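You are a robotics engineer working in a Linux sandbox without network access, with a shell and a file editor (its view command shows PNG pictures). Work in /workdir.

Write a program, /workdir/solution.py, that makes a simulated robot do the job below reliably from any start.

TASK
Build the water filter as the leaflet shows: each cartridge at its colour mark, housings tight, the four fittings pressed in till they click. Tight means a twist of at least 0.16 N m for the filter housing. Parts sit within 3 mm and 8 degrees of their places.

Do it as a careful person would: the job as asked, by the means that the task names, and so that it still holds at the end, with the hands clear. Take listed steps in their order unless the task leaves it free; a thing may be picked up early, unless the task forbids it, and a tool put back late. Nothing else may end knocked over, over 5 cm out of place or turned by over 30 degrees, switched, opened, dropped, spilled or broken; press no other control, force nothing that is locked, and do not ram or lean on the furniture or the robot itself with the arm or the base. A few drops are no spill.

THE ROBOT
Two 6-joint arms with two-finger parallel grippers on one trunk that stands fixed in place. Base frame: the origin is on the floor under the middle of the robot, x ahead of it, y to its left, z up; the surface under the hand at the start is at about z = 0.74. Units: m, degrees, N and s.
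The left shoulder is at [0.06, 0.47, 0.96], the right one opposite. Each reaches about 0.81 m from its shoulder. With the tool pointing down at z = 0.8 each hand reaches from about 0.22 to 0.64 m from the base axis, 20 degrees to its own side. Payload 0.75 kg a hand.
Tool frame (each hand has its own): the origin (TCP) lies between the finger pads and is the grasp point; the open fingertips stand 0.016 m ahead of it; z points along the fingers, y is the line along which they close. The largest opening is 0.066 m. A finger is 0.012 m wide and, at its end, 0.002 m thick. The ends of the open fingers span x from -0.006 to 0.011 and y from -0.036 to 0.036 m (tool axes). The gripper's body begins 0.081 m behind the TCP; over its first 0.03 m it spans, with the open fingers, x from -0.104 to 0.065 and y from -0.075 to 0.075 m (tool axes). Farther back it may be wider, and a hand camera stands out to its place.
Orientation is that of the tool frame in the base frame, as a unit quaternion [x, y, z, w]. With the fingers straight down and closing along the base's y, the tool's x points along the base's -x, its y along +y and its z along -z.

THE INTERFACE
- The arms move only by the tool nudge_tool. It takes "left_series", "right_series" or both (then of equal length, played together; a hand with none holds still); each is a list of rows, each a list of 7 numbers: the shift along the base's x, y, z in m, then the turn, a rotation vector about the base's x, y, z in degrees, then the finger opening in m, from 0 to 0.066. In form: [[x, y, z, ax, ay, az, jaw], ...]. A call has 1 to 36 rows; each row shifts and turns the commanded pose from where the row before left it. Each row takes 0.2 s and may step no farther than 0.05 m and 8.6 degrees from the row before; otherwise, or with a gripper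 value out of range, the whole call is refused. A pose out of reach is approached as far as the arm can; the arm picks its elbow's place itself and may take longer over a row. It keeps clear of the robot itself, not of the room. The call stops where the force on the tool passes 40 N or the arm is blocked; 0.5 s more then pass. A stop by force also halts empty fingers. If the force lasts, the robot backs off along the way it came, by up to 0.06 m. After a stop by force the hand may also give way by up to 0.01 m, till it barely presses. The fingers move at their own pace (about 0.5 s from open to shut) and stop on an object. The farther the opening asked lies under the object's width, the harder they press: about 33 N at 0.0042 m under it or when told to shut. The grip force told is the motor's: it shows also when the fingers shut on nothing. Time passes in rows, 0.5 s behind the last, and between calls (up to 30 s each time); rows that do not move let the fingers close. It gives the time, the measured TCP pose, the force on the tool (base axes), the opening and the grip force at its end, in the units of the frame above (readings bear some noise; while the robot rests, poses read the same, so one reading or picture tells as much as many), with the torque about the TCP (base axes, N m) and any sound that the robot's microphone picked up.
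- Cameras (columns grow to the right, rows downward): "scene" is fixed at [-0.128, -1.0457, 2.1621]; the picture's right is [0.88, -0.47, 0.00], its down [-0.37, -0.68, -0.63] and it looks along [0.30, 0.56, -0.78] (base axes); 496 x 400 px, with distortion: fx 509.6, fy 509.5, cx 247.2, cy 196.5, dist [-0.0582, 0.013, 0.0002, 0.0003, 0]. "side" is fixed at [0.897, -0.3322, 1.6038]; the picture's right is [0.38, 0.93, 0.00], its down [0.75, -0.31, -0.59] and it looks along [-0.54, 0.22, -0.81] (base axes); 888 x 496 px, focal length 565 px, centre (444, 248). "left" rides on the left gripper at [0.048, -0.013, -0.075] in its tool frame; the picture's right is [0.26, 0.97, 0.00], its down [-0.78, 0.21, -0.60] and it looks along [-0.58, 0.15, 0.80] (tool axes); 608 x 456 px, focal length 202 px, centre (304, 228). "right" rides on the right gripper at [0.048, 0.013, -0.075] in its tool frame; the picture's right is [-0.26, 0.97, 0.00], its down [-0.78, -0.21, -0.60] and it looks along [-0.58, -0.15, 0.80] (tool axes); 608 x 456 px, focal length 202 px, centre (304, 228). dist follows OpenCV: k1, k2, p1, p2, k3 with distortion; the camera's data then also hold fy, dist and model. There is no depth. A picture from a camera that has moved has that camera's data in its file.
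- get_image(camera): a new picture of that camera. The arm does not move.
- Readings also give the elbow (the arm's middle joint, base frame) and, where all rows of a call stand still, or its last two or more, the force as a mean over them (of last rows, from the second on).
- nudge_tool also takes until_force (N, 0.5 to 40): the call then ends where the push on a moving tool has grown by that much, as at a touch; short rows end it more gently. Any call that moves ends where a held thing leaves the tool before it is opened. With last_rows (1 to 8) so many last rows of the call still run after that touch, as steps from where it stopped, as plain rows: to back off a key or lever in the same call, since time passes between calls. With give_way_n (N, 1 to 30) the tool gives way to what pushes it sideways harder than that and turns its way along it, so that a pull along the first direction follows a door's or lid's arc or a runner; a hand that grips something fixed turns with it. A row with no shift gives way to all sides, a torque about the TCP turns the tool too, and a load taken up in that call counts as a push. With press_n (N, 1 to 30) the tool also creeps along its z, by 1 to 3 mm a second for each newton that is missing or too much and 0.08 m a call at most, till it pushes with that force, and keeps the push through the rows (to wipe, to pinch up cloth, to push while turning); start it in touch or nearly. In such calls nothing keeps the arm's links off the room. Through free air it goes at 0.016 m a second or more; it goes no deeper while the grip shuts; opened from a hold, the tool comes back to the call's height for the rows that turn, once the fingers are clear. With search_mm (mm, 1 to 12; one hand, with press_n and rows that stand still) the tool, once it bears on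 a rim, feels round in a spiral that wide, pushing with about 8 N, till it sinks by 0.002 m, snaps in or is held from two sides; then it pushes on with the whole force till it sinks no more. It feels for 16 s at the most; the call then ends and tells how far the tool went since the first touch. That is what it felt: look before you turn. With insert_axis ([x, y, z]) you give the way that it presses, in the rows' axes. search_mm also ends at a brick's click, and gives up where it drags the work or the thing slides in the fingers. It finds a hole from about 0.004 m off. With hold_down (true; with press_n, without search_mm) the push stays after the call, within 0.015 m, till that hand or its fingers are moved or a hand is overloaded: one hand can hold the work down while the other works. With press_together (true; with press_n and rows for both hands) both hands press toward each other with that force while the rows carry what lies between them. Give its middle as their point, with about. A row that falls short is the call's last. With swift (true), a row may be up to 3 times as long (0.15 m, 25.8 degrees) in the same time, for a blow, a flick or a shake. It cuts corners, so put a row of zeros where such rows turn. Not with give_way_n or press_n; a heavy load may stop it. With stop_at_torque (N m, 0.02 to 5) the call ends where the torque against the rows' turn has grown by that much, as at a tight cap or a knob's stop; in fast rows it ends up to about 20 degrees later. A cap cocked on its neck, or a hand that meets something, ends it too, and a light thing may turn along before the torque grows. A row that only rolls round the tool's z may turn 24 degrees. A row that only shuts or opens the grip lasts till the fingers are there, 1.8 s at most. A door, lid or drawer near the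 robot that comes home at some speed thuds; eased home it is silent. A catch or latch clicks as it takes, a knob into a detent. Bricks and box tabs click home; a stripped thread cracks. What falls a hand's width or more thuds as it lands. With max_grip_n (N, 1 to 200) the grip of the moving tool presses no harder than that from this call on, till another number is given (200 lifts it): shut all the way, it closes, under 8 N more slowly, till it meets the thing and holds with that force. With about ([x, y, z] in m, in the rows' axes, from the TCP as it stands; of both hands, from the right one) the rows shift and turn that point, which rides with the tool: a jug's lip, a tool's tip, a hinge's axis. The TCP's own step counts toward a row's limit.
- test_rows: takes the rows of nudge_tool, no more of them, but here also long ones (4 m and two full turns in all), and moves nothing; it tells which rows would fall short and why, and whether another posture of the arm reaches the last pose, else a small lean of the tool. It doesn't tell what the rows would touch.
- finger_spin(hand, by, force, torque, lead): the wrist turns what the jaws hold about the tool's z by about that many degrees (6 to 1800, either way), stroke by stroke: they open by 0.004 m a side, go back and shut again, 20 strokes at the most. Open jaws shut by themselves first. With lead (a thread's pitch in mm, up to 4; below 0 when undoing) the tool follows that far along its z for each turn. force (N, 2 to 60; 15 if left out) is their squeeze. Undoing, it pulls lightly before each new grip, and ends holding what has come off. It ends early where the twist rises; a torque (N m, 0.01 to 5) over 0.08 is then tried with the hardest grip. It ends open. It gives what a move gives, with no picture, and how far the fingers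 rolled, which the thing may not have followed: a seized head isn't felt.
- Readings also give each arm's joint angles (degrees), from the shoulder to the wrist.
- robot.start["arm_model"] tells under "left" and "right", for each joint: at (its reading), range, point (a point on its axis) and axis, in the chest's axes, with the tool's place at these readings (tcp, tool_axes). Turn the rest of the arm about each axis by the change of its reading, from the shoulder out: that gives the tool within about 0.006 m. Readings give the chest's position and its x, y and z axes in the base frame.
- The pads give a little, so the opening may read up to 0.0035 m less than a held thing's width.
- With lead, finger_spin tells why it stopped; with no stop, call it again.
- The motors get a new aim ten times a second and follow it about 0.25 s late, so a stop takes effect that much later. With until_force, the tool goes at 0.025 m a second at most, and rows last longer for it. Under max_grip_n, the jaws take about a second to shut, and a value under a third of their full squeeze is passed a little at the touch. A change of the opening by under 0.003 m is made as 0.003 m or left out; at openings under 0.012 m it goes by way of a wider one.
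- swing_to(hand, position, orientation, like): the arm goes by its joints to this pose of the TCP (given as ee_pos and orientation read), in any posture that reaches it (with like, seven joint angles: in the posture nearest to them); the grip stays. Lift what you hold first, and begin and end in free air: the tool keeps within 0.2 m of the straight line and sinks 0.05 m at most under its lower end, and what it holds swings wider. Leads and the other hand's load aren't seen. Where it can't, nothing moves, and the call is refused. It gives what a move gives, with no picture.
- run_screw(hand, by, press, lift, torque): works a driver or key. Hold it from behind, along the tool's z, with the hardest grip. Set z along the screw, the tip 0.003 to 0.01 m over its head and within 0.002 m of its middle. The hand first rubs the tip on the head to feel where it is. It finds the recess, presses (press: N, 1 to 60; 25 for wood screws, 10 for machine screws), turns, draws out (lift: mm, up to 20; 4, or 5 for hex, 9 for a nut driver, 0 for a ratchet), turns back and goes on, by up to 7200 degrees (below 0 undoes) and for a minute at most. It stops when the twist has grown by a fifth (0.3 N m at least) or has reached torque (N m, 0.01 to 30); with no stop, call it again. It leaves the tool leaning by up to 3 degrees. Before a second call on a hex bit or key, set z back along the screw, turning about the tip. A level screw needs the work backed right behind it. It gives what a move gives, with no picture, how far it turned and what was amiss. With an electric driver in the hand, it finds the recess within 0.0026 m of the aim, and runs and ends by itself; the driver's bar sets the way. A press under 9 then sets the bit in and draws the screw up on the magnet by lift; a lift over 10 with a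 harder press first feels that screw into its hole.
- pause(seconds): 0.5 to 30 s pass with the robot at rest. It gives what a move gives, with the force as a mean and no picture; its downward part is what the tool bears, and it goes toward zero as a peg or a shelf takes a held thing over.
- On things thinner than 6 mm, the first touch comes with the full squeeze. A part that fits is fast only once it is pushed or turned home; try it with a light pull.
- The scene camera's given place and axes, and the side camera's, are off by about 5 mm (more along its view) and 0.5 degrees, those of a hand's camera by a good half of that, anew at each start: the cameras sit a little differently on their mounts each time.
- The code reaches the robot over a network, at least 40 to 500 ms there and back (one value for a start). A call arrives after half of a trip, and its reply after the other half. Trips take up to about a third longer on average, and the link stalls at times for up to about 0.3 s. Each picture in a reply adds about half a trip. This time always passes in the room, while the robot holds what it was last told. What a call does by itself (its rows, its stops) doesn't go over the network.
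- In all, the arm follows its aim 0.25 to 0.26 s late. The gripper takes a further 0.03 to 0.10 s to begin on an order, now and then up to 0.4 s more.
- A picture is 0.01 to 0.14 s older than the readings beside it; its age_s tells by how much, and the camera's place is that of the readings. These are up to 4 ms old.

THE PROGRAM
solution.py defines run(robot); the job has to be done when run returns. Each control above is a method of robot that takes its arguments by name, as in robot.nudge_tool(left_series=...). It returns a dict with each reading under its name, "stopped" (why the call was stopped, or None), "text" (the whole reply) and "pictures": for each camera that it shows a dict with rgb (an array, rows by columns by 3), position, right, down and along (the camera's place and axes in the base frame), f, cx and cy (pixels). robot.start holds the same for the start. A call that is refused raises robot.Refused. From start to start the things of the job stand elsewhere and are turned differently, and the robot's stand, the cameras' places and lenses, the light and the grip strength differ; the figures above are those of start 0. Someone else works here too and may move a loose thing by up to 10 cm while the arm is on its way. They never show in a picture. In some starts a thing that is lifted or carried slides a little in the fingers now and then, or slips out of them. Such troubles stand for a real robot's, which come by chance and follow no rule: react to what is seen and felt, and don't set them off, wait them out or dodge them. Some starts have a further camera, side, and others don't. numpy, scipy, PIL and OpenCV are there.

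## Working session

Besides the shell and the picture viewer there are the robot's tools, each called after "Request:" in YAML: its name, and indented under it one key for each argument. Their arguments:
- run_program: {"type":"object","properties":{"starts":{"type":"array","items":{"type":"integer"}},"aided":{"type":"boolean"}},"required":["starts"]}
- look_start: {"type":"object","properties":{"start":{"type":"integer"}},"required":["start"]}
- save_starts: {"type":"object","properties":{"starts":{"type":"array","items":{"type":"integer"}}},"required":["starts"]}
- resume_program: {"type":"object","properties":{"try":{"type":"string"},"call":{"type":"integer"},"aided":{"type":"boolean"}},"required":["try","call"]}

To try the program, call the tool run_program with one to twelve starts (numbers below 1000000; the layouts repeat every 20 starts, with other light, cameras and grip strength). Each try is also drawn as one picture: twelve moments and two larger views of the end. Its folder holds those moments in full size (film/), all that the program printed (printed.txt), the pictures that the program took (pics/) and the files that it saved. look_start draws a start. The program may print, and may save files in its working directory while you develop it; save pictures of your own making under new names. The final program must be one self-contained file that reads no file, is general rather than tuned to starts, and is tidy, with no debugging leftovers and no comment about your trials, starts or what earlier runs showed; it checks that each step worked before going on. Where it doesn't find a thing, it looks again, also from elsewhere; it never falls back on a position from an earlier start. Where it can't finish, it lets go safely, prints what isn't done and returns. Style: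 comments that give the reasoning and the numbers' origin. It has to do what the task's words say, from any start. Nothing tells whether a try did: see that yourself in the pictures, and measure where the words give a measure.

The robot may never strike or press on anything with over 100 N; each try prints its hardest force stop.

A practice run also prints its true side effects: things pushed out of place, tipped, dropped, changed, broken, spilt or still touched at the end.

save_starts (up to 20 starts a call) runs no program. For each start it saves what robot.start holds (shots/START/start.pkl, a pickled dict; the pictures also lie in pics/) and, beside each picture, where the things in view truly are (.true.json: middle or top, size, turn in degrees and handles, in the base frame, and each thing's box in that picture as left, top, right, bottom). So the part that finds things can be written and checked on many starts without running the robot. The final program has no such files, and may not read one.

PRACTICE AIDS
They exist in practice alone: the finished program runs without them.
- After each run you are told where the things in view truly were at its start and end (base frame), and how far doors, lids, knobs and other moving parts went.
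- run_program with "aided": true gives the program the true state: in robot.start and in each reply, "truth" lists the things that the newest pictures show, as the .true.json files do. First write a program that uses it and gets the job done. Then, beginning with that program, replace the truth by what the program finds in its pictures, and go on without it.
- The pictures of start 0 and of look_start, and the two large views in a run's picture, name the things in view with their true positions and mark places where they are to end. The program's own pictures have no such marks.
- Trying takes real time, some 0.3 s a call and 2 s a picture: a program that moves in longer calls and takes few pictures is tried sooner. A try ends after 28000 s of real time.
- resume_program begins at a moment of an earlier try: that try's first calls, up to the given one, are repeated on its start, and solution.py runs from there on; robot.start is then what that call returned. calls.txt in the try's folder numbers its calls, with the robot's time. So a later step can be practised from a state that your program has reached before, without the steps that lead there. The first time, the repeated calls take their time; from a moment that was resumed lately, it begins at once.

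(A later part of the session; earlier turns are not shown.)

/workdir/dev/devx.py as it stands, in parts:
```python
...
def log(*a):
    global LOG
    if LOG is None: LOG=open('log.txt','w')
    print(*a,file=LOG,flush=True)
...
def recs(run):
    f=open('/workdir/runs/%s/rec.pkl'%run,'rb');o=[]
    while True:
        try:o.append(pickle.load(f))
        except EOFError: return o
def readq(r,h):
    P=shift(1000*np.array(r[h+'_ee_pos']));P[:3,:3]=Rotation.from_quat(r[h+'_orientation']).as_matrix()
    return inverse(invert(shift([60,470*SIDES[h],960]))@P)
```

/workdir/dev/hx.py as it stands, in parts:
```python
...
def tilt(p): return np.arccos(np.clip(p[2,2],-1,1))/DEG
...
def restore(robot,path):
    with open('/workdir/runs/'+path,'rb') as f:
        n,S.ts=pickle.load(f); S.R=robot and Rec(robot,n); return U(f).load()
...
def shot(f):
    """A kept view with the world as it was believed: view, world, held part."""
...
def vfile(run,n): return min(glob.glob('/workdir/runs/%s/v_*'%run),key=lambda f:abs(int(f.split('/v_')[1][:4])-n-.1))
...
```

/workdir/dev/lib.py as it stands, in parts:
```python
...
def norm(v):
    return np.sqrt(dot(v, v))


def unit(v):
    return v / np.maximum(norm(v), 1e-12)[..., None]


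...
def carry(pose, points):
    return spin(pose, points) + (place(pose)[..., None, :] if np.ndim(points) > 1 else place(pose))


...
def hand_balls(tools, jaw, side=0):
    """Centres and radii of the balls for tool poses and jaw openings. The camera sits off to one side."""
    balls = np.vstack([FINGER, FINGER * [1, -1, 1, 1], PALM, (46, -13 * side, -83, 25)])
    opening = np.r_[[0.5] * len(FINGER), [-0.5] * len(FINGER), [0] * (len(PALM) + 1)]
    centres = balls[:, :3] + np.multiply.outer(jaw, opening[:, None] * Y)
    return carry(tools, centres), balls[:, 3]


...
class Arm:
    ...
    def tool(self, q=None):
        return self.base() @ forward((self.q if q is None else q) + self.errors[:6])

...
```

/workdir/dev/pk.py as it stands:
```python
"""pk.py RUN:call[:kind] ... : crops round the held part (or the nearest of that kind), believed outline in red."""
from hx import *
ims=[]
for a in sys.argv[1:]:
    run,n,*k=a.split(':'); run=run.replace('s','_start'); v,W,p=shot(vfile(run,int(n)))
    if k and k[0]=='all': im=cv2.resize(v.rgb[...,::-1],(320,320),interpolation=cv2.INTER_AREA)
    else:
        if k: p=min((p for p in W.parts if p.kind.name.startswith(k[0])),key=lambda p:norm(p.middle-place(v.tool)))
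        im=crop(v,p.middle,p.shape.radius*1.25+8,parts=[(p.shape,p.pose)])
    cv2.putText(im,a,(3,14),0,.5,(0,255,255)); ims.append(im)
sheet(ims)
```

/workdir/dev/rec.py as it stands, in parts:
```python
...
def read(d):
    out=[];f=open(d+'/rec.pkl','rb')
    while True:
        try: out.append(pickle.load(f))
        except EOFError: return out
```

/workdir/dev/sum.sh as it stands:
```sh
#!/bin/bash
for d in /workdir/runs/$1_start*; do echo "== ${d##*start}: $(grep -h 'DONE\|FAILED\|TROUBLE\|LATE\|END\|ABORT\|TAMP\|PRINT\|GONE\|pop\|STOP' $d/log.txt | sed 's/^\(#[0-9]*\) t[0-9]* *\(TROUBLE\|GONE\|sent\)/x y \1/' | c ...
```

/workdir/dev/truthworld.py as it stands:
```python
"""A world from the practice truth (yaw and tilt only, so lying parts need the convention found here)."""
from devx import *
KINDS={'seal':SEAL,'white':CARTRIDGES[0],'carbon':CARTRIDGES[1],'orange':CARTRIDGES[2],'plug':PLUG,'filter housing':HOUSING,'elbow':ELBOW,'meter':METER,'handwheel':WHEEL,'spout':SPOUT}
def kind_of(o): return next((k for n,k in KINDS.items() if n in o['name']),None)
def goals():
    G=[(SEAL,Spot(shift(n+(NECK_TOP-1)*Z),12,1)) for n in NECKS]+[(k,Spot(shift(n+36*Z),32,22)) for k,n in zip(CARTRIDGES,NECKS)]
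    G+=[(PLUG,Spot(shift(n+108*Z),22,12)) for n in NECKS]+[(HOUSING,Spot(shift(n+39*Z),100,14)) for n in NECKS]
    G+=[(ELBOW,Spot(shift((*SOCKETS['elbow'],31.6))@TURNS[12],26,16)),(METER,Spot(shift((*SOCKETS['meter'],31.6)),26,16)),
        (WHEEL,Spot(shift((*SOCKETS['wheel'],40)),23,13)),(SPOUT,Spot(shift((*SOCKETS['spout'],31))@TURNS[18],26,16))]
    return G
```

```bash
cd /workdir; bash dev/sum.sh 033; for s in 80 81 85 86 87 89 90 91 95 98 99; do echo "== $s"; grep -h "SPOIL\|NUDGE\|nudged\|TAMP\|tamped\|bedded\|TROUBLE" runs/033_start$s/log.txt | head -30 | cut -d' ' -f1,3- | sed 's/  */ /g; s/ slip.*//' | cut -c1-90; done > /tmp/n.txt; wc /tmp/n.txt; cat /tmp/n.txt
```

```text
== 80: sea0:66 T sea1:58 T sea2:165 bla3:45 whi4:35 ora5:123 plu6:34 plu7:38 plu8:73 hou9:190 hou10:199 #429 housing does not go in hou11:287 elb12:77 met13:37 spo14:90 han15:33 PRINT The filter is built. END cpu 103 wall 4738 
== 81: #114 seal does not sit right T sea0:230 T sea1:42 sea2:62 bla3:30 whi4:31 ora5:29 plu6:27 plu7:27 plu8:87 hou9:166 hou10:161 hou11:212 elb12:90 met13:68 spo14:30 han15:25 PRINT The filter is built. END cpu 114 wall 4288 
== 85: sea0:147 sea1:36 sea2:40 bla3:39 whi4:34 ora5:36 plu6:31 plu7:31 plu8:30 hou9:172 hou10:177 hou11:198 #380 meter T-B[0.3 0.1 -0.2] t0/0 y7/99 elb12:119 met13:38 spo14:64 han15:61 PRINT The filter is built. END cpu 92 wall 4077 
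== 86: sea0:87 sea1:47 #150 seal does not sit right sea2:239 LATE END cpu 83 wall 1485 
== 87: sea0:81 sea1:55 #171 seal does not sit right T sea2:282 LATE END cpu 88 wall 1546 
== 89: sea0:64 sea1:36 #152 seal does not sit right T sea2:285 LATE END cpu 76 wall 1393 
== 90: T T sea0:197 T T T sea1:82 sea2:80 LATE END cpu 80 wall 1252 
== 91: #49 right arm stopped: stopped in row 15 (right hand): the held thing  #100 seal is not to be found #150 seal is not to be found #200 seal is not to be found #250 seal is not to be found #300 seal is not to be found #350 seal is not to be found #400 seal is not to be found PRINT Stopped: seal is not to be found. PRINT Not done: orange cartridge, plug, plug, plug, housing, housing,  END cpu 108 wall 2206 
== 95: sea0:59 sea1:32 #144 seal does not sit right sea2:308 LATE END cpu 86 wall 1443 
== 97: #77 elbow is not to be found PRINT Stopped: elbow is not to be found. PRINT Not done: orange cartridge, plug, plug, plug, housing, housing,  END cpu 66 wall 611 
== 98: sea0:61 sea1:75 T T T T #189 seal is not to be found #237 seal is not to be found #254 seal does not come with the hand #302 seal is not to be found #352 seal is not to be found #402 seal is not to be found #452 seal is not to be found #502 seal is not to be found PRINT Stopped: seal is not to be found. PRINT Not done: orange cartridge, plug, plug, plug, housing, housing,  END cpu 145 wall 2846 
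== 99: sea0:105 sea1:48 sea2:80 bla3:51 whi4:52 ora5:112 plu6:55 plu7:37 plu8:93 hou9:357 hou10:235 hou11:241 elb12:142 met13:68 spo14:135 han15:42 PRINT The filter is built. END cpu 105 wall 5362 
  262  2524 13835 /tmp/n.txt
== 80
#48 SPOIL 2
#55 bedded q0.60 [-0.5 0.5 -0.0 -0.0 -0.1 -0.0] T-B[0.6 -0.7 0.6] t0/0
#73 TAMP q0.29 T-B[0.1 -1.1 0.6] t0/0
#77 tamped True T-B[0.1 -1.1 0.6] t0/0
#77 bedded q0.29 [0.0 0.0 0.0 0.0 0.0 0.0] T-B[0.1 -1.1 0.6] t0/0
#86 SPOIL 0
#92 NUDGE q0.94 [1.8 1.7 12.3 -2.9 9.2 -133.9] T-B[2.7 -0.8 4.4] t32/8
#99 nudged right lean 0 T-B[-1.3 5.2 3.4] t36/8
#101 NUDGE q0.48 [3.1 3.5 13.3 -26.8 22.4 50.4] T-B[-2.8 1.2 3.0] t36/34
#105 nudged right lean 0 T-B[-3.8 4.2 4.0] t37/34
#107 NUDGE q0.56 [0.2 7.0 17.2 -27.6 28.6 84.7] T-B[-0.3 0.6 0.2] t37/36
#112 nudged right lean 0 T-B[-0.3 3.6 -0.8] t35/36
#114 NUDGE q0.59 [1.6 10.9 14.1 -27.0 24.9 87.2] T-B[-1.6 0.0 2.1] t35/33
#118 nudged right lean 0 T-B[-1.6 3.0 2.1] t34/33
#120 NUDGE q0.57 [-0.3 14.4 17.2 -28.3 27.9 87.7] T-B[0.2 -0.7 -0.8] t34/36
#124 nudged right lean 0 T-B[0.2 1.3 -0.8] t33/36
#126 NUDGE q0.57 [-1.4 15.9 17.2 -27.8 28.2 86.1] T-B[1.3 -0.2 -0.8] t33/36
#131 nudged right lean 0 T-B[0.3 0.8 -0.8] t33/36
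#133 TAMP q0.27 T-B[-1.2 19.2 15.6] t33/0
#137 tamped True T-B[-4.2 11.2 15.6] t35/0
#137 bedded q0.27 [0.0 0.0 0.0 0.0 0.0 0.0] T-B[-4.2 11.2 15.6] t35/0
#429 TROUBLE the housing does not go in
== 81
#57 SPOIL 0
#62 NUDGE q0.83 [2.4 -0.5 14.1 -11.8 4.9 134.3] T-B[3.1 -1.4 2.6] t34/10
#66 nudged left lean 0 T-B[4.1 -1.4 2.6] t35/10
#68 NUDGE q0.65 [2.6 0.5 17.1 4.0 35.9 -12.5] T-B[0.6 -1.6 0.2] t35/36
#72 nudged left lean 0 T-B[0.6 -1.6 0.2] t35/36
#74 NUDGE q0.57 [3.6 -2.2 13.6 3.6 33.8 -2.2] T-B[0.5 0.7 3.7] t35/34
#78 nudged left lean 15 T-B[1.5 -0.3 4.7] t26/34
#80 NUDGE q0.70 [5.6 -3.2 13.9 -1.5 24.0 -40.2] T-B[0.4 1.1 4.1] t26/24
#84 nudged left lean 15 T-B[4.4 1.1 3.1] t36/24
#86 NUDGE q0.60 [8.6 -2.8 14.1 6.6 34.6 -4.7] T-B[0.6 0.7 3.3] t36/35
#90 nudged left lean 15 T-B[3.6 -1.3 2.3] t35/35
#92 NUDGE q0.72 [11.2 -1.9 17.2 5.7 35.5 -17.2] T-B[1.1 -2.0 -0.8] t35/36
#96 nudged left lean 15 T-B[2.1 -2.0 -0.8] t34/36
#98 NUDGE q0.68 [12.6 -2.6 17.2 4.2 35.6 -12.8] T-B[0.6 -1.5 -0.8] t34/36
#102 nudged left lean 15 T-B[1.6 -2.5 -0.8] t34/36
#104 NUDGE q0.63 [13.1 -3.1 17.2 4.3 35.6 -13.0] T-B[1.1 -1.9 -0.8] t34/36
#108 nudged left lean 15 T-B[2.1 -2.9 -1.8] t34/36
#114 TROUBLE the seal does not sit right
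#133 TAMP q0.44 T-B[0.1 -1.1 11.6] t10/0
#138 tamped True T-B[1.1 -1.1 0.6] t0/0
#138 bedded q0.44 [0.0 0.0 0.0 0.0 0.0 0.0] T-B[1.1 -1.1 0.6] t0/0
#153 TAMP q0.35 T-B[0.1 -1.5 0.6] t0/0
#156 tamped True T-B[0.1 -1.5 0.6] t0/0
#156 bedded q0.35 [0.0 0.0 0.0 0.0 0.0 0.0] T-B[0.1 -1.5 0.6] t0/0
#164 SPOIL 1
#171 NUDGE q0.85 [-0.3 0.4 16.1 -7.8 18.9 44.3] T-B[0.4 -2.6 0.7] t19/20
#175 nudged left lean 15 T-B[0.4 -2.6 -0.3] t19/20
#177 NUDGE q0.65 [0.6 -0.9 12.2 -7.6 20.1 -132.9] T-B[0.3 1.2 3.6] t19/17
#181 nudged left lean 15 T-B[-0.7 3.2 -11.4] t0/17
#183 bedded q0.73 [0.2 0.2 -1.7 -1.0 1.0 -2.8] T-B[0.5 1.2 2.3] t0/1
== 85
#50 SPOIL 1
#57 NUDGE q0.80 [0.3 0.6 14.1 8.3 7.5 -95.4] T-B[1.0 -0.2 2.6] t14/10
#64 nudged left lean 15 T-B[2.0 0.8 2.6] t22/10
#66 NUDGE q0.62 [0.6 0.2 16.1 -2.8 19.9 15.8] T-B[0.4 0.2 0.7] t22/20
#73 nudged left lean 15 T-B[-1.6 -2.8 -0.3] t19/20
#75 NUDGE q0.55 [0.1 -1.5 13.8 17.8 3.2 -50.6] T-B[0.6 0.6 2.0] t19/17
#79 nudged left lean 15 T-B[1.6 2.6 3.0] t16/17
#81 NUDGE q0.66 [0.1 -1.4 13.4 -5.5 10.8 -38.4] T-B[0.4 1.1 3.3] t16/12
#86 nudged left lean 15 T-B[-0.6 1.1 -12.7] t0/12
#88 bedded q0.57 [-0.2 -0.3 -0.0 -0.0 0.0 1.5] T-B[0.5 0.1 0.6] t0/0
#105 bedded q0.46 [0.2 -1.0 -0.0 -0.0 -0.0 -0.5] T-B[-0.1 -0.0 0.6] t0/0
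#114 SPOIL 2
#123 bedded q0.69 [-0.6 0.4 -0.0 -0.0 -0.0 0.2] T-B[0.6 0.3 0.6] t0/0
== 86
#48 SPOIL 2
#55 NUDGE q0.67 [-0.2 0.3 16.1 19.6 12.9 -111.8] T-B[0.8 -0.2 -0.3] t14/20
#60 nudged left lean 15 T-B[-0.2 0.8 -15.3] t0/20
#62 bedded q0.61 [-0.5 -0.4 -0.0 -0.0 0.0 2.2] T-B[-0.2 0.1 0.6] t0/0
#80 bedded q0.71 [-0.1 -0.8 -0.1 0.0 0.0 1.0] T-B[0.2 -0.3 0.7] t0/0
#90 SPOIL 0
#95 NUDGE q0.71 [-1.5 -1.5 17.1 32.5 21.4 -109.6] T-B[0.6 0.3 0.1] t32/33
#100 nudged left lean 30 T-B[1.6 -0.7 0.1] t35/33
#102 NUDGE q0.64 [-0.6 -1.8 17.2 31.6 26.0 -97.1] T-B[0.4 -0.4 0.2] t35/36
#106 nudged left lean 30 T-B[0.4 -2.4 1.2] t26/36
#108 NUDGE q0.66 [-1.2 -5.1 15.0 16.9 26.0 -128.0] T-B[0.4 0.2 2.9] t26/25
#112 nudged left lean 30 T-B[0.4 -4.8 0.9] t36/25
#114 NUDGE q0.66 [0.1 -10.0 14.0 28.9 25.8 -88.0] T-B[-0.8 0.7 2.3] t36/35
#119 nudged left lean 30 T-B[-0.8 -4.3 2.3] t34/35
#121 NUDGE q0.69 [-1.2 -14.8 13.8 27.5 25.4 -88.3] T-B[0.2 0.2 2.5] t34/34
#125 nudged left lean 30 T-B[1.2 -1.8 1.5] t33/34
#127 NUDGE q0.78 [0.2 -16.7 14.0 26.1 24.9 -86.7] T-B[0.1 0.1 1.3] t33/33
#132 nudged left lean 45 T-B[-6.9 4.1 2.3] t34/33
#134 NUDGE q0.80 [-5.0 -13.8 13.3 34.2 14.4 -94.2] T-B[-1.0 0.9 3.0] t34/33
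#138 nudged left lean 45 T-B[-2.0 0.9 3.0] t34/33
#140 NUDGE q0.46 [-3.2 -15.8 9.8 31.9 13.3 -95.0] T-B[-3.8 2.7 6.4] t34/31
#144 nudged left lean 45 T-B[-7.8 5.7 6.4] t34/31
#150 TROUBLE the seal does not sit right
#171 bedded q0.78 [0.3 0.5 -0.0 -0.0 -0.1 1.3] T-B[-1.0 -0.1 0.6] t0/0
== 87
#57 SPOIL 0
#63 NUDGE q0.80 [1.3 0.1 12.3 15.4 -0.2 -91.6] T-B[-0.1 -1.5 4.5] t23/14
#67 nudged left lean 0 T-B[1.9 -0.5 4.5] t21/14
#69 NUDGE q0.81 [0.5 0.3 16.1 4.7 19.7 -26.8] T-B[0.6 -1.1 0.7] t21/20
#73 nudged left lean 15 T-B[-1.4 -0.1 -15.3] t0/20
#75 bedded q0.79 [0.6 0.2 -0.0 0.0 0.0 0.7] T-B[-0.4 -0.9 0.6] t0/0
#90 NUDGE q0.54 [-0.2 -0.3 14.1 7.3 8.2 -83.0] T-B[0.1 -0.3 0.6] t9/10
#95 nudged left lean 15 T-B[0.1 -0.3 -13.4] t0/10
#97 bedded q0.59 [-0.1 -1.0 -0.0 0.0 0.0 -1.1] T-B[0.5 -0.4 0.6] t0/0
#106 SPOIL 1
#115 NUDGE q0.59 [0.4 0.3 16.1 20.5 12.4 -116.1] T-B[-0.3 -0.8 0.7] t20/20
#119 nudged left lean 15 T-B[10.7 10.2 -0.3] t35/20
#121 NUDGE q0.79 [8.2 7.3 15.1 -11.6 32.6 43.4] T-B[0.8 0.6 1.2] t35/34
#125 nudged left lean 15 T-B[3.8 2.6 1.2] t34/34
#127 NUDGE q0.57 [6.2 8.2 17.2 -28.3 28.2 87.1] T-B[7.4 0.9 -0.8] t34/36
#132 nudged left lean 15 T-B[5.4 -14.1 -0.8] t36/36
#134 NUDGE q0.69 [8.0 -2.5 17.2 6.1 35.6 -18.8] T-B[1.1 -0.6 -0.8] t36/36
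#139 nudged left lean 15 T-B[4.1 -1.6 -0.8] t34/36
#141 NUDGE q0.82 [11.4 -4.5 17.2 6.6 35.2 -20.5] T-B[0.9 0.5 -0.8] t34/36
#145 nudged left lean 30 T-B[2.9 -0.5 -0.8] t34/36
#147 NUDGE q0.78 [12.1 -5.1 17.2 6.6 35.2 -20.6] T-B[2.2 0.2 -0.8] t34/36
#151 nudged left lean 15 T-B[3.2 0.2 -1.8] t33/36
#153 NUDGE q0.56 [11.0 -1.1 22.5 6.0 26.5 -40.7] T-B[5.2 -3.6 -7.5] t33/27
#157 nudged left lean 15 T-B[5.2 -3.6 -7.5] t33/27
#159 NUDGE q0.62 [14.2 -2.7 17.2 8.5 35.1 -26.3] T-B[1.3 -1.8 -1.8] t33/36
#165 nudged left lean 15 T-B[2.3 -1.8 -1.8] t33/36
#171 TROUBLE the seal does not sit right
#190 TAMP q0.39 T-B[0.3 0.1 0.6] t0/0
#193 tamped True T-B[0.3 0.1 0.6] t0/0
#193 bedded q0.39 [0.0 0.0 0.0 0.0 0.0 0.0] T-B[0.3 0.1 0.6] t0/0
== 89
#48 SPOIL 2
#56 bedded q0.55 [-0.0 0.0 -0.6 0.6 3.9 -1.4] T-B[-0.1 -0.1 1.2] t0/4
#73 bedded q0.54 [-1.2 -0.5 2.1 2.2 6.5 43.8] T-B[1.0 -0.4 -1.4] t0/7
#82 SPOIL 0
#88 NUDGE q0.83 [-2.9 -1.0 17.2 41.1 13.3 -139.1] T-B[0.0 -0.1 0.1] t31/33
#92 nudged left lean 45 T-B[6.0 -2.1 2.1] t21/33
#94 NUDGE q0.77 [1.2 -3.6 16.1 13.5 16.7 -77.0] T-B[-0.5 0.5 2.7] t21/20
#99 nudged left lean 45 T-B[-3.5 16.5 -0.3] t36/20
#101 NUDGE q0.88 [-0.1 9.7 14.6 -30.0 23.1 90.3] T-B[-1.2 -0.5 1.7] t36/34
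#106 nudged right lean 45 T-B[-0.2 2.5 1.7] t35/34
#108 NUDGE q0.74 [-0.3 14.4 13.3 -28.6 25.7 89.5] T-B[-0.1 -2.1 3.0] t35/35
#112 nudged right lean 45 T-B[-0.1 1.9 2.0] t33/35
#114 NUDGE q0.75 [-0.1 18.0 12.6 -26.1 24.9 87.4] T-B[-0.5 -1.5 2.6] t33/33
#122 nudged left lean 45 T-B[9.5 -8.5 3.6] t35/33
#124 NUDGE q0.75 [9.5 10.3 13.6 -16.8 30.3 45.1] T-B[-2.3 -0.3 2.7] t35/34
#130 nudged right lean 45 T-B[1.7 1.7 1.7] t33/34
#132 NUDGE q0.76 [11.2 14.1 13.4 -14.0 31.6 44.7] T-B[-0.2 -1.8 1.9] t33/34
#138 nudged right lean 45 T-B[-0.2 -0.8 1.9] t33/34
#140 NUDGE q0.53 [12.0 14.1 13.9 -15.4 30.9 45.9] T-B[-0.7 -1.0 1.4] t33/34
#146 nudged left lean 45 T-B[-1.7 -2.0 2.4] t33/34
#152 TROUBLE the seal does not sit right
#173 TAMP q0.27 T-B[-0.3 0.3 0.6] t0/0
#177 tamped True T-B[0.7 0.3 0.6] t0/0
#177 bedded q0.27 [0.0 0.0 0.0 0.0 0.0 0.0] T-B[0.7 0.3 0.6] t0/0
== 90
#48 SPOIL 0
#53 NUDGE q1.02 [3.3 1.7 14.1 4.7 9.3 -52.9] T-B[2.4 -0.2 3.6] t26/10
#57 nudged right lean 15 T-B[1.4 2.8 2.6] t36/10
#59 TAMP q0.45 T-B[4.9 4.3 16.6] t36/0
#66 tamped False T-B[7.9 -2.7 16.6] t37/0
#68 NUDGE q0.85 [4.3 0.5 11.5 16.1 23.7 -44.5] T-B[2.7 -2.3 5.5] t37/28
#73 nudged right lean 15 T-B[6.7 -12.3 4.5] t33/28
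#76 NUDGE q0.66 [12.3 -11.9 12.5 14.6 30.4 -44.6] T-B[-1.9 0.9 3.7] t33/33
#80 nudged right lean 30 T-B[-5.9 -1.1 3.7] t34/33
#82 NUDGE q0.54 [6.1 -11.8 17.2 18.7 32.3 -58.1] T-B[0.6 -0.6 -0.8] t34/36
#86 nudged right lean 15 T-B[0.6 -1.6 -1.8] t34/36
#88 NUDGE q0.48 [5.7 -12.6 17.2 18.7 32.5 -57.7] T-B[0.9 -0.7 -1.8] t34/36
#92 nudged right lean 15 T-B[0.9 -0.7 -0.8] t33/36
#94 TAMP q0.43 T-B[7.9 -15.3 15.6] t33/0
#99 tamped True T-B[7.9 -3.3 15.6] t36/0
#99 bedded q0.43 [0.0 0.0 0.0 0.0 0.0 0.0] T-B[7.9 -3.3 15.6] t36/0
#115 TAMP q0.36 T-B[0.1 -0.9 0.6] t0/0
#118 tamped False T-B[1.1 -0.9 0.6] t0/0
#120 TAMP q0.38 T-B[0.9 -0.8 0.6] t0/0
#125 tamped False T-B[0.9 -0.8 0.6] t0/0
#127 TAMP q0.32 T-B[0.8 -0.7 0.6] t0/0
#131 tamped False T-B[0.8 -0.7 0.6] t0/0
#133 bedded q0.41 [0.8 -0.3 -0.0 0.0 0.0 -0.5] T-B[0.0 -0.5 0.6] t0/0
#145 SPOIL 1
#151 NUDGE q0.91 [-1.7 2.3 11.1 11.4 3.5 0.2] T-B[-0.3 -0.6 5.6] t20/12
#158 nudged right lean 15 T-B[-0.3 -0.6 5.6] t20/12
#160 NUDGE q0.50 [0.2 0.6 14.1 12.4 4.2 -142.3] T-B[-1.9 1.0 2.6] t20/10
#165 nudged right lean 0 T-B[0.1 1.0 -13.4] t0/10
#167 bedded q0.61 [-0.7 1.0 -0.0 0.0 0.0 2.2] T-B[0.7 -0.1 0.6] t0/0
== 91
#49 TROUBLE the right arm stopped: stopped in row 15 (right hand): the held thing left the
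#100 TROUBLE the seal is not to be found
#150 TROUBLE the seal is not to be found
#200 TROUBLE the seal is not to be found
#250 TROUBLE the seal is not to be found
#300 TROUBLE the seal is not to be found
#350 TROUBLE the seal is not to be found
#400 TROUBLE the seal is not to be found
== 95
#48 SPOIL 2
#55 bedded q0.55 [-1.5 0.6 -0.0 0.0 0.0 -0.0] T-B[2.1 -0.5 0.6] t0/0
#71 bedded q0.65 [-0.2 -0.9 -0.0 0.0 0.0 -0.6] T-B[0.5 0.0 0.6] t0/0
#82 SPOIL 0
#87 NUDGE q0.75 [-1.0 -1.9 17.2 30.4 22.9 -102.8] T-B[0.4 -0.4 0.1] t33/33
#92 nudged left lean 30 T-B[3.4 -0.4 1.1] t28/33
#94 NUDGE q0.88 [1.6 -2.1 15.8 19.2 23.1 -86.8] T-B[-0.4 -0.8 2.3] t28/27
#98 nudged left lean 30 T-B[-0.4 -1.8 3.3] t19/27
#100 NUDGE q0.79 [1.6 -4.3 17.1 15.0 10.4 -46.7] T-B[-0.1 -0.3 1.7] t19/18
#104 nudged left lean 30 T-B[-0.1 -1.3 0.7] t26/18
#106 NUDGE q0.85 [1.5 -5.3 16.6 17.0 21.3 -86.4] T-B[-0.0 0.3 1.4] t26/25
#110 nudged left lean 30 T-B[2.0 -4.7 -0.6] t36/25
#112 NUDGE q0.77 [2.2 -9.0 17.2 24.1 30.1 -74.4] T-B[0.9 -0.5 -0.8] t36/36
#116 nudged left lean 30 T-B[0.9 -2.5 -0.8] t36/36
#118 NUDGE q0.85 [2.8 -10.1 17.2 24.2 30.2 -74.3] T-B[0.4 -1.3 -0.8] t36/36
#122 nudged left lean 30 T-B[1.4 -3.3 -0.8] t34/36
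#124 NUDGE q0.76 [3.2 -11.8 17.2 23.4 30.3 -72.7] T-B[0.3 -1.2 -0.8] t34/36
#129 nudged left lean 30 T-B[1.3 -2.2 -1.8] t34/36
#131 NUDGE q0.66 [3.8 -12.4 17.2 25.2 29.7 -77.6] T-B[1.3 -1.8 -1.8] t34/36
#138 nudged left lean 30 T-B[2.3 -2.8 -1.8] t33/36
#144 TROUBLE the seal does not sit right
#165 NUDGE q0.81 [0.9 1.9 15.9 25.8 16.5 -171.4] T-B[-0.6 -1.8 0.9] t18/20
#172 nudged left lean 45 T-B[2.4 0.2 0.9] t22/20
#174 NUDGE q0.87 [1.0 1.4 16.1 -6.1 19.4 34.6] T-B[0.3 -1.0 0.7] t22/20
#178 nudged left lean 30 T-B[-0.7 -3.0 -0.3] t13/20
#180 NUDGE q0.82 [1.3 -0.4 11.8 10.1 4.8 -2.8] T-B[-0.0 0.5 3.9] t13/11
#184 nudged left lean 30 T-B[-0.0 0.5 2.9] t12/11
#186 NUDGE q0.82 [0.4 0.6 13.6 9.4 5.4 -3.4] T-B[0.7 -0.5 1.0] t12/11
#190 nudged left lean 30 T-B[-0.3 0.5 0.0] t10/11
#192 NUDGE q0.82 [-0.2 0.5 14.1 -4.3 9.4 48.6] T-B[0.2 -0.9 -0.4] t10/10
== 98
#48 SPOIL 2
#55 bedded q0.54 [-0.8 -0.0 -0.0 -0.0 0.0 -2.2] T-B[1.7 -0.1 0.6] t0/0
#71 NUDGE q0.73 [0.3 -1.0 14.0 -1.1 10.0 12.3] T-B[0.6 -0.1 1.6] t17/10
#76 nudged left lean 30 T-B[-2.4 -1.1 2.6] t19/10
#78 NUDGE q0.71 [-0.5 -0.9 14.1 9.0 7.1 -103.0] T-B[-0.9 -0.4 2.6] t19/10
#82 nudged left lean 30 T-B[1.1 0.6 -13.4] t0/10
#84 bedded q0.64 [0.5 -0.7 -0.0 0.0 0.0 1.6] T-B[-0.1 -0.4 0.6] t0/0
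#94 SPOIL 0
#100 NUDGE q0.86 [1.5 -2.0 17.1 21.4 28.1 -72.4] T-B[2.2 1.4 1.1] t25/33
#104 nudged right lean 30 T-B[0.2 12.4 0.1] t36/33
#106 NUDGE q0.49 [4.4 7.1 12.9 -26.5 24.6 53.2] T-B[-2.7 -0.6 4.4] t36/35
#110 nudged right lean 30 T-B[-0.7 3.4 3.4] t35/35
#112 NUDGE q0.56 [2.1 10.6 17.1 -22.2 31.1 68.6] T-B[1.1 -0.0 -0.8] t35/36
#116 nudged right lean 30 T-B[0.1 3.0 -0.8] t34/36
#118 NUDGE q0.54 [5.2 14.6 13.1 -21.6 29.5 83.8] T-B[-2.4 -0.9 3.2] t34/33
#124 nudged right lean 30 T-B[-0.4 0.1 3.2] t34/33
#126 TAMP q0.45 T-B[5.0 16.8 15.6] t34/0
#129 tamped False T-B[6.0 18.8 14.6] t33/0
#131 TAMP q0.40 T-B[6.0 18.9 14.6] t33/0
#134 tamped False T-B[10.0 19.9 14.6] t32/0
#136 TAMP q0.32 T-B[10.0 19.9 14.6] t32/0
#139 tamped False T-B[9.0 19.9 14.6] t32/0
#141 TAMP q0.37 T-B[9.0 19.9 14.6] t32/0
#144 tamped False T-B[10.0 19.9 14.6] t32/0
#189 TROUBLE the seal is not to be found
#237 TROUBLE the seal is not to be found
#254 TROUBLE the seal does not come with the hand
#302 TROUBLE the seal is not to be found
#352 TROUBLE the seal is not to be found
#402 TROUBLE the seal is not to be found
== 99
#48 SPOIL 0
#54 NUDGE q0.84 [0.3 3.0 12.9 -37.9 3.1 174.9] T-B[-2.3 -0.3 5.0] t26/25
#58 nudged right lean 45 T-B[2.7 -1.3 4.0] t18/25
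#60 NUDGE q0.58 [1.0 1.9 13.5 -8.8 16.1 45.2] T-B[-0.9 -1.2 3.3] t18/18
#64 nudged right lean 30 T-B[-1.9 -3.2 -12.7] t0/18
#66 bedded q0.56 [1.3 0.9 0.4 -1.8 -3.8 89.4] T-B[-1.0 -0.8 0.3] t0/4
#82 bedded q0.58 [-0.4 -0.6 -0.0 0.0 0.0 -1.9] T-B[1.2 -0.2 0.6] t0/0
#92 SPOIL 1
#99 NUDGE q0.81 [0.3 1.5 13.3 33.9 15.3 -91.1] T-B[2.2 1.1 1.9] t15/33
#104 nudged right lean 45 T-B[0.2 1.1 -12.1] t0/33
#106 bedded q0.60 [1.3 0.8 -1.2 1.4 -3.3 -0.1] T-B[-2.0 -0.1 1.8] t0/4
```

```bash
cd /workdir; cat > dev/hooktab.py <<'E'
import re,glob,sys
rows=[]
for f in sorted(sum([glob.glob('/workdir/runs/%s_start*/log.txt'%r) for r in sys.argv[1:]],[])):
    L=open(f).read().split('\n'); spoil=False; lean=None
    for i,l in enumerate(L):
        if 'SPOIL' in l: spoil=True
        if ' hold ' in l: lean=re.search(r'lean (\d+)',l)[1]; w=re.search(r'w([\d.]+)',l)[1]
        if ' route ' in l and 'seal' in l: m=re.search(r'(left|right) row (\d+)',l); row=m[1][0]+m[2]
        if 'let go' in l and 'tip' in L[i-1]:
            if spoil: spoil=False; continue
            nxt=next((x for x in L[i+1:i+6] if 'T-B' in x),'')
            t=re.search(r'\] t(\d+)/',nxt)
            P=[re.search(r'err \[(.*?)\] T-B\[(.*?)\] t(\d+)/(\d+).*Fz(\S+) tip (\S+)',x) for x in L[i-3:i]]
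            if not all(P) or not t: continue
            rows.append((int(t[1]),f.split('/')[-2].replace('_start','s'),l.split()[0],row,'l'+lean,'w'+w,' | '.join('e[%s] t%s/%s tip%s'%(' '.join(p[1].split()[:3]),p[3],p[4],p[6]) for p in P[1:]),'TB[%s]'%P[2][2]))
rows.sort(key=lambda r:-r[0])
for r in rows: print(*r)
E
python3 dev/hooktab.py 031 032 033 > /tmp/h.txt; wc -l /tmp/h.txt; head -48 /tmp/h.txt
```

```text
88 /tmp/h.txt
37 032s61 #225 l10 l30 w3.2 e[-0.7 0.9 0.3] t7/18 tip9.0 | e[-0.7 -1.1 -1.0] t9/0 tip-1.6 TB[0.7 0.2 3.7]
37 032s77 #151 l1 l56 w2.7 e[-0.6 0.6 -1.4] t8/18 tip11.8 | e[-5.5 -7.1 -0.3] t8/0 tip3.6 TB[-0.6 0.2 4.0]
36 031s41 #268 l10 l35 w4.4 e[-0.0 0.9 -0.7] t5/18 tip5.8 | e[0.3 1.3 -1.7] t12/0 tip-4.8 TB[0.7 -1.9 5.4]
33 031s41 #244 l12 l41 w6.1 e[-0.2 1.5 -1.4] t3/18 tip8.3 | e[0.7 -1.3 3.7] t10/0 tip4.2 TB[-0.3 -1.1 3.1]
30 032s77 #124 l1 l44 w3.4 e[0.2 1.2 0.0] t9/18 tip11.1 | e[0.8 -1.6 4.3] t9/0 tip6.5 TB[-2.2 0.2 3.4]
26 032s61 #202 l10 l29 w3.6 e[0.6 0.3 -0.3] t19/18 tip8.9 | e[0.8 0.5 4.4] t3/0 tip4.4 TB[0.4 -1.3 1.1]
18 032s77 #94 l2 l45 w4.1 e[1.0 2.4 -0.4] t18/18 tip8.3 | e[0.7 -0.9 4.2] t0/0 tip3.5 TB[-0.5 -0.4 1.6]
18 033s95 #164 r0 l37 w3.1 e[-1.8 1.0 -2.2] t12/18 tip5.7 | e[0.8 1.0 2.6] t3/0 tip0.9 TB[-0.4 -1.6 0.1]
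17 031s41 #209 l10 l30 w3.4 e[-1.6 0.3 -4.0] t17/18 tip5.8 | e[-1.0 -0.6 2.2] t5/0 tip2.8 TB[-0.5 -0.4 0.4]
17 033s98 #70 l3 l45 w3.4 e[-0.2 -0.5 -2.5] t16/18 tip6.5 | e[0.4 -0.8 3.5] t2/0 tip3.0 TB[0.4 -0.2 1.1]
15 031s41 #304 l12 l31 w3.6 e[-1.3 -0.3 -2.0] t13/18 tip7.4 | e[-1.3 -1.2 2.7] t15/0 tip2.5 TB[-3.1 0.6 -3.9]
14 032s61 #178 l5 l11 w3.2 e[-0.8 -0.0 -2.8] t18/18 tip7.0 | e[0.0 0.0 2.5] t4/0 tip2.8 TB[0.2 -0.5 0.2]
13 031s49 #58 l3 l46 w2.8 e[-1.3 -2.2 0.6] t18/18 tip11.7 | e[0.5 0.4 5.0] t6/0 tip6.4 TB[0.9 -0.6 -3.3]
13 032s62 #107 r12 l30 w3.7 e[-1.5 0.2 -3.9] t16/18 tip4.3 | e[0.1 0.5 3.3] t1/0 tip2.2 TB[1.0 0.8 1.5]
13 032s68 #79 l10 l30 w3.7 e[-1.4 1.6 -3.1] t17/18 tip6.0 | e[-0.4 -0.8 3.3] t3/1 tip3.3 TB[1.0 -0.3 1.3]
12 031s56 #392 l10 l30 w3.4 e[0.0 -0.0 0.7] t18/18 tip10.1 | e[-0.0 -0.4 2.9] t1/0 tip3.0 TB[1.3 0.2 0.6]
11 032s64 #74 l9 l30 w3.4 e[-0.9 0.3 -2.7] t17/18 tip6.3 | e[-0.2 -0.4 3.1] t3/0 tip2.8 TB[1.2 -0.6 0.8]
10 033s81 #132 l3 l30 w2.3 e[-1.4 0.7 -2.2] t19/18 tip8.7 | e[0.3 0.8 1.2] t7/0 tip2.6 TB[-0.1 -1.8 -2.3]
9 033s87 #89 l9 l15 w3.2 e[0.9 -0.6 0.6] t18/18 tip10.3 | e[0.5 -1.1 2.0] t7/0 tip2.4 TB[-0.8 -0.3 -3.2]
0 031s40 #54 r10 l30 w3.3 e[-1.7 0.2 -4.1] t15/18 tip5.3 | e[-0.4 0.6 2.2] t3/0 tip2.5 TB[0.7 0.1 0.5]
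0 031s40 #168 l10 l30 w3.3 e[-0.1 0.5 -3.1] t15/18 tip5.6 | e[-0.3 -0.8 2.4] t2/0 tip1.8 TB[1.2 -1.6 0.4]
0 031s40 #271 r8 l30 w3.3 e[-0.5 0.5 -0.9] t16/18 tip7.4 | e[-0.5 0.6 3.4] t3/0 tip2.4 TB[0.7 -0.7 1.3]
0 031s41 #169 l8 l30 w2.7 e[-1.1 -0.2 -2.8] t17/18 tip7.1 | e[-0.0 0.0 2.3] t6/0 tip2.7 TB[-0.2 -0.6 -0.4]
0 031s41 #189 l8 l15 w3.4 e[-0.4 -0.6 -1.4] t18/18 tip8.2 | e[-0.2 -0.9 2.4] t2/0 tip2.6 TB[0.0 -0.9 -0.7]
0 031s41 #330 l10 l45 w3.2 e[0.2 1.3 -3.3] t17/18 tip7.0 | e[0.4 0.5 2.5] t4/0 tip3.3 TB[-0.3 -0.8 -1.8]
0 031s45 #56 l8 l30 w3.5 e[0.0 -1.1 -1.0] t17/18 tip9.2 | e[0.0 -1.5 2.4] t1/0 tip3.4 TB[-0.7 0.4 1.3]
0 031s45 #154 r10 l30 w3.4 e[-0.9 0.8 -3.4] t16/18 tip5.3 | e[-0.4 0.6 3.2] t2/0 tip2.6 TB[0.6 0.5 0.4]
0 031s46 #152 l10 l46 w3.6 e[0.3 -0.5 -0.0] t18/18 tip9.3 | e[0.2 -0.7 3.4] t2/0 tip3.4 TB[0.1 0.4 1.3]
0 031s46 #168 l10 l30 w3.6 e[-0.6 -0.5 -3.8] t19/18 tip5.8 | e[-0.4 -0.6 3.3] t4/0 tip3.5 TB[0.6 -0.8 -0.4]
0 031s46 #201 l3 l45 w3.9 e[0.8 0.5 0.4] t17/18 tip10.1 | e[0.2 -0.1 3.4] t4/0 tip3.6 TB[1.2 0.8 -0.7]
0 031s47 #204 l9 l30 w3.0 e[-0.9 0.5 -1.5] t18/18 tip8.7 | e[0.2 0.6 2.5] t8/0 tip3.3 TB[-0.3 -1.1 -2.7]
0 031s47 #225 l9 l15 w3.3 e[-0.4 -0.6 -0.2] t18/18 tip9.5 | e[-0.1 -1.0 2.3] t5/0 tip2.8 TB[-0.6 0.3 -2.5]
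0 031s47 #251 l10 l30 w3.3 e[-0.3 1.5 -2.5] t17/18 tip6.8 | e[-0.3 0.8 3.1] t7/0 tip3.0 TB[-0.7 -0.7 -1.3]
0 031s49 #275 l3 l45 w3.1 e[0.6 1.1 -1.2] t17/18 tip9.1 | e[1.0 0.5 2.2] t3/0 tip3.1 TB[0.4 0.0 0.5]
0 031s49 #293 l11 l45 w3.4 e[0.1 0.8 -2.2] t14/18 tip8.2 | e[0.1 -0.6 1.8] t4/0 tip2.7 TB[1.0 -0.2 0.8]
0 031s51 #63 r3 l46 w3.2 e[-1.1 0.1 -0.4] t15/18 tip9.8 | e[-0.1 -0.2 1.3] t2/0 tip2.1 TB[0.5 1.0 0.5]
0 031s55 #222 l10 l31 w3.5 e[-0.7 0.2 -2.2] t16/18 tip7.3 | e[-0.3 -0.2 2.4] t2/0 tip2.9 TB[0.0 0.7 1.3]
0 031s55 #238 l10 l30 w3.5 e[-1.9 -0.3 -0.1] t17/18 tip9.7 | e[0.5 0.1 2.3] t5/0 tip2.8 TB[-0.1 -0.6 -0.6]
0 031s55 #258 l3 l45 w3.5 e[-0.2 1.3 -3.0] t17/18 tip6.3 | e[0.8 0.9 4.0] t5/0 tip3.9 TB[-1.1 -0.7 -1.1]
0 031s56 #369 l5 l30 w3.6 e[-1.5 0.4 -2.9] t18/18 tip6.2 | e[0.2 0.2 3.4] t4/0 tip3.0 TB[1.3 -0.5 -1.7]
0 031s58 #56 l3 l46 w3.6 e[0.1 0.2 -2.8] t14/18 tip6.9 | e[0.4 -1.6 3.2] t2/0 tip3.4 TB[-0.1 0.5 -0.6]
0 031s58 #72 r3 l46 w3.3 e[-0.7 0.8 -4.1] t14/18 tip4.6 | e[1.2 0.6 3.3] t3/0 tip2.7 TB[-1.0 -0.5 -0.7]
0 031s58 #90 r3 l45 w3.3 e[0.5 0.0 -0.8] t16/18 tip8.4 | e[0.5 1.0 2.8] t1/0 tip2.6 TB[-1.1 -0.0 -0.1]
0 031s59 #55 r2 l46 w3.6 e[-1.2 1.1 -0.8] t15/18 tip8.0 | e[0.6 0.7 3.3] t3/0 tip2.8 TB[-0.4 -1.9 0.3]
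0 031s59 #72 l3 l45 w3.2 e[-0.0 -0.9 -0.4] t16/18 tip8.8 | e[0.2 -1.8 2.9] t6/1 tip2.6 TB[0.6 0.5 -2.2]
0 031s59 #90 r13 l45 w3.6 e[0.0 -0.3 -1.0] t17/18 tip8.3 | e[0.3 0.6 3.1] t3/0 tip3.0 TB[0.3 0.2 0.7]
0 032s61 #253 l2 l35 w3.0 e[-1.2 0.3 -1.1] t14/18 tip9.1 | e[-0.9 0.5 1.8] t3/0 tip2.5 TB[1.1 -0.8 -1.0]
0 032s61 #272 l9 l15 w3.2 e[0.8 0.1 0.7] t15/18 tip10.0 | e[0.2 -0.7 1.6] t4/1 tip1.5 TB[-0.4 0.1 -1.7]
```

```bash
cd /workdir; cat > dev/nudgetab.py <<'E'
from hx import *
out=[]
for d in sorted(glob.glob('/workdir/runs/%s_start*'%sys.argv[1])):
    run=d.split('/')[-1]; L_=open(d+'/log.txt').read().split('\n')
    if not any('nudged' in l for l in L_): continue
    R={r[3]:r for r in recs(run)}; cks=sorted(glob.glob(d+'/ck_[0-3].pkl')); job=restore(None,run+'/'+cks[-1].split('/')[-1])
    for i,l in enumerate(L_):
        if 'nudged' in l:
            n=int(l.split()[0][1:]); t0=re.search(r'\] t(\d+)/',next(x for x in L_[i::-1] if 'NUDGE' in x))[1]; t1=re.search(r'\] t(\d+)/',l)[1]
            if int(t0)>26: continue
            arm=next(a for a in job.arms if a.name in l); v,W,_=shot(vfile(run,n+2))
            s=''
            for k in (n-2,n-1):
                T=arm.tool(readq(R[k][2],arm.name)); c,r=hand_balls(T,0); c=c[r<3]; low=c[(c[:,2]-r[r<3]).argmin()]
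                neck=min(carry(W.manifold,np.array(NECKS,float)),key=lambda p:norm((p-low)[:2]))
                s+=' r%.1f z%.1f'%(norm((low-neck)[:2]),(c[:,2]-r[r<3]).min()-NECK_TOP)
            o=unit((low-neck)*[1,1,0])
            out.append((int(t0),run[9:],n,'t%s->%s'%(t0,t1),'lean %.0f'%(180-tilt(T)),'across %.2f'%abs(T[:3,0]@o),'zout %.2f'%(T[:3,2]@o),s,'Fz %.0f'%(R[n-1][2][arm.name+'_contact_force'][2]-R[n-2][2][arm.name+'_contact_force'][2])))
for o in sorted(out): print(*o[1:])
E
python3 dev/nudgetab.py 033
```

```text
87 95 t9->0 lean 15 across 0.98 zout -0.16  r28.3 z12.1 r30.1 z0.5 Fz 11
95 196 t10->0 lean 30 across 1.00 zout 0.03  r29.3 z11.6 r29.7 z1.6 Fz 7
95 190 t12->10 lean 30 across 0.86 zout -0.51  r27.0 z11.6 r29.0 z4.7 Fz 9
95 184 t13->12 lean 31 across 0.84 zout -0.51  r25.9 z9.4 r26.5 z7.0 Fz 10
85 64 t14->22 lean 15 across 0.95 zout -0.26  r28.6 z9.5 r30.0 z-0.3 Fz 14
86 60 t14->0 lean 15 across 0.99 zout -0.15  r27.0 z17.1 r30.3 z0.7 Fz 12
99 104 t15->0 lean 45 across 0.93 zout 0.27  r13.6 z17.8 r24.7 z-0.2 Fz 1
85 86 t16->0 lean 15 across 0.99 zout -0.14  r29.7 z10.7 r34.6 z-6.6 Fz 3
98 76 t17->19 lean 30 across 0.90 zout -0.42  r26.7 z11.5 r33.4 z-7.2 Fz 1
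95 172 t18->22 lean 45 across 0.94 zout -0.26  r25.7 z17.3 r31.2 z-1.2 Fz 5
99 64 t18->0 lean 30 across 0.86 zout -0.50  r22.5 z14.0 r29.3 z-2.0 Fz -0
81 175 t19->19 lean 15 across 0.99 zout -0.12  r26.2 z18.4 r27.8 z2.3 Fz 6
81 181 t19->0 lean 16 across 0.99 zout -0.15  r26.7 z12.4 r30.8 z7.0 Fz 5
85 79 t19->16 lean 15 across 0.99 zout -0.13  r26.4 z12.6 r32.2 z0.4 Fz 10
95 104 t19->26 lean 31 across 0.88 zout -0.48  r20.5 z18.7 r25.6 z7.1 Fz 11
98 82 t19->0 lean 31 across 1.00 zout 0.02  r19.4 z11.9 r23.3 z1.2 Fz 6
87 119 t20->35 lean 15 across 0.99 zout -0.14  r27.6 z17.4 r36.6 z-6.9 Fz -0
90 158 t20->20 lean 15 across 0.98 zout -0.16  r31.9 z9.9 r31.8 z1.0 Fz 11
90 165 t20->0 lean 0 across 1.00 zout -0.00  r29.2 z11.8 r32.3 z1.9 Fz 6
87 73 t21->0 lean 15 across 0.98 zout -0.16  r26.2 z18.3 r33.6 z-0.2 Fz 10
89 99 t21->36 lean 45 across 0.79 zout -0.57  r20.1 z16.4 r29.8 z-3.0 Fz 5
85 73 t22->19 lean 15 across 0.99 zout -0.12  r26.2 z18.6 r32.4 z0.1 Fz 15
95 178 t22->13 lean 30 across 1.00 zout 0.01  r17.0 z18.7 r23.0 z1.5 Fz 6
87 67 t23->21 lean 0 across 1.00 zout 0.00  r20.9 z13.1 r24.4 z1.8 Fz 10
98 104 t25->36 lean 30 across 0.98 zout 0.11  r20.8 z23.3 r32.2 z1.6 Fz 7
81 84 t26->36 lean 16 across 0.99 zout -0.17  r19.7 z17.3 r26.0 z2.9 Fz 7
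86 112 t26->36 lean 31 across 0.89 zout -0.43  r16.9 z18.5 r23.5 z2.2 Fz 6
90 57 t26->36 lean 16 across 0.98 zout -0.10  r29.7 z12.9 r34.1 z1.2 Fz 2
95 110 t26->36 lean 31 across 0.87 zout -0.48  r17.4 z19.8 r25.4 z0.7 Fz 3
99 58 t26->18 lean 45 across 0.79 zout 0.55  r19.7 z14.5 r27.3 z-1.2 Fz 4
```

```bash
cd /workdir; python3 - <<'E'
s=open('dev/nudgetab.py').read()
s=s.replace("out.append((int(t0),","out.append((0,").replace("'Fz %.0f'%","'az %.0f'%(np.arctan2(o[1],o[0])/DEG),'Fz %.0f'%").replace("if int(t0)>26: continue","if int(t0)>26 and 'nudged' in L_[i-2] and int(re.search(r'\\] t(\\d+)/',L_[i-3])[1])>26: continue")
open('dev/nudgetab2.py','w').write(s)
E
python3 dev/nudgetab2.py 033 | cut -d' ' -f1-3,11-17; python3 dev/pk.py 033s85:65:seal 033s85:74:seal 033s85:80:seal 033s90:159:seal 033s81:176:seal 033s95:173:seal 033s95:179:seal 033s95:185:seal
```

```text
80 99 t32->36 r23.6 z9.9 r29.1 z-4.7 az 123 Fz
81 66 t34->35 r21.6 z14.3 r29.4 z1.3 az -48 Fz
81 84 t26->36 r19.7 z17.3 r26.0 z2.9 az 162 Fz
81 90 t36->35 r12.8 z21.3 r29.0 z0.5 az 171 Fz
81 175 t19->19 r26.2 z18.4 r27.8 z2.3 az -132 Fz
81 181 t19->0 r26.7 z12.4 r30.8 z7.0 az 134 Fz
85 64 t14->22 r28.6 z9.5 r30.0 z-0.3 az 84 Fz
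85 73 t22->19 r26.2 z18.6 r32.4 z0.1 az -163 Fz
85 79 t19->16 r26.4 z12.6 r32.2 z0.4 az 76 Fz
85 86 t16->0 r29.7 z10.7 r34.6 z-6.6 az -169 Fz
86 60 t14->0 r27.0 z17.1 r30.3 z0.7 az 66 Fz
86 100 t32->35 r20.3 z21.8 r24.8 z8.5 az 73 Fz
86 112 t26->36 r16.9 z18.5 r23.5 z2.2 az 86 Fz
86 119 t36->34 r9.1 z21.8 r25.4 z0.7 az 85 Fz
87 67 t23->21 r20.9 z13.1 r24.4 z1.8 az 47 Fz
87 73 t21->0 r26.2 z18.3 r33.6 z-0.2 az 158 Fz
87 95 t9->0 r28.3 z12.1 r30.1 z0.5 az 98 Fz
87 119 t20->35 r27.6 z17.4 r36.6 z-6.9 az 63 Fz
87 125 t35->34 r11.7 z21.1 r28.5 z0.9 az -140 Fz
89 92 t31->21 r18.9 z23.4 r20.9 z9.4 az 26 Fz
89 99 t21->36 r20.1 z16.4 r29.8 z-3.0 az 98 Fz
89 106 t36->35 r10.4 z20.5 r27.8 z-1.3 az -70 Fz
90 57 t26->36 r29.7 z12.9 r34.1 z1.2 az 112 Fz
90 73 t37->33 r24.0 z17.9 r37.2 z-5.3 az 113 Fz
90 158 t20->20 r31.9 z9.9 r31.8 z1.0 az 111 Fz
90 165 t20->0 r29.2 z11.8 r32.3 z1.9 az 34 Fz
95 92 t33->28 r20.0 z23.5 r28.6 z8.9 az 72 Fz
95 104 t19->26 r20.5 z18.7 r25.6 z7.1 az 97 Fz
95 110 t26->36 r17.4 z19.8 r25.4 z0.7 az 99 Fz
95 116 t36->36 r9.7 z24.4 r26.6 z-0.3 az 98 Fz
95 172 t18->22 r25.7 z17.3 r31.2 z-1.2 az 36 Fz
95 178 t22->13 r17.0 z18.7 r23.0 z1.5 az -149 Fz
95 184 t13->12 r25.9 z9.4 r26.5 z7.0 az 110 Fz
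95 190 t12->10 r27.0 z11.6 r29.0 z4.7 az 120 Fz
95 196 t10->0 r29.3 z11.6 r29.7 z1.6 az -131 Fz
98 76 t17->19 r26.7 z11.5 r33.4 z-7.2 az -163 Fz
98 82 t19->0 r19.4 z11.9 r23.3 z1.2 az 73 Fz
98 104 t25->36 r20.8 z23.3 r32.2 z1.6 az 107 Fz
98 110 t36->35 r12.3 z19.7 r25.8 z0.3 az -103 Fz
99 58 t26->18 r19.7 z14.5 r27.3 z-1.2 az 5 Fz
99 64 t18->0 r22.5 z14.0 r29.3 z-2.0 az -129 Fz
99 104 t15->0 r13.6 z17.8 r24.7 z-0.2 az 69 Fz
```

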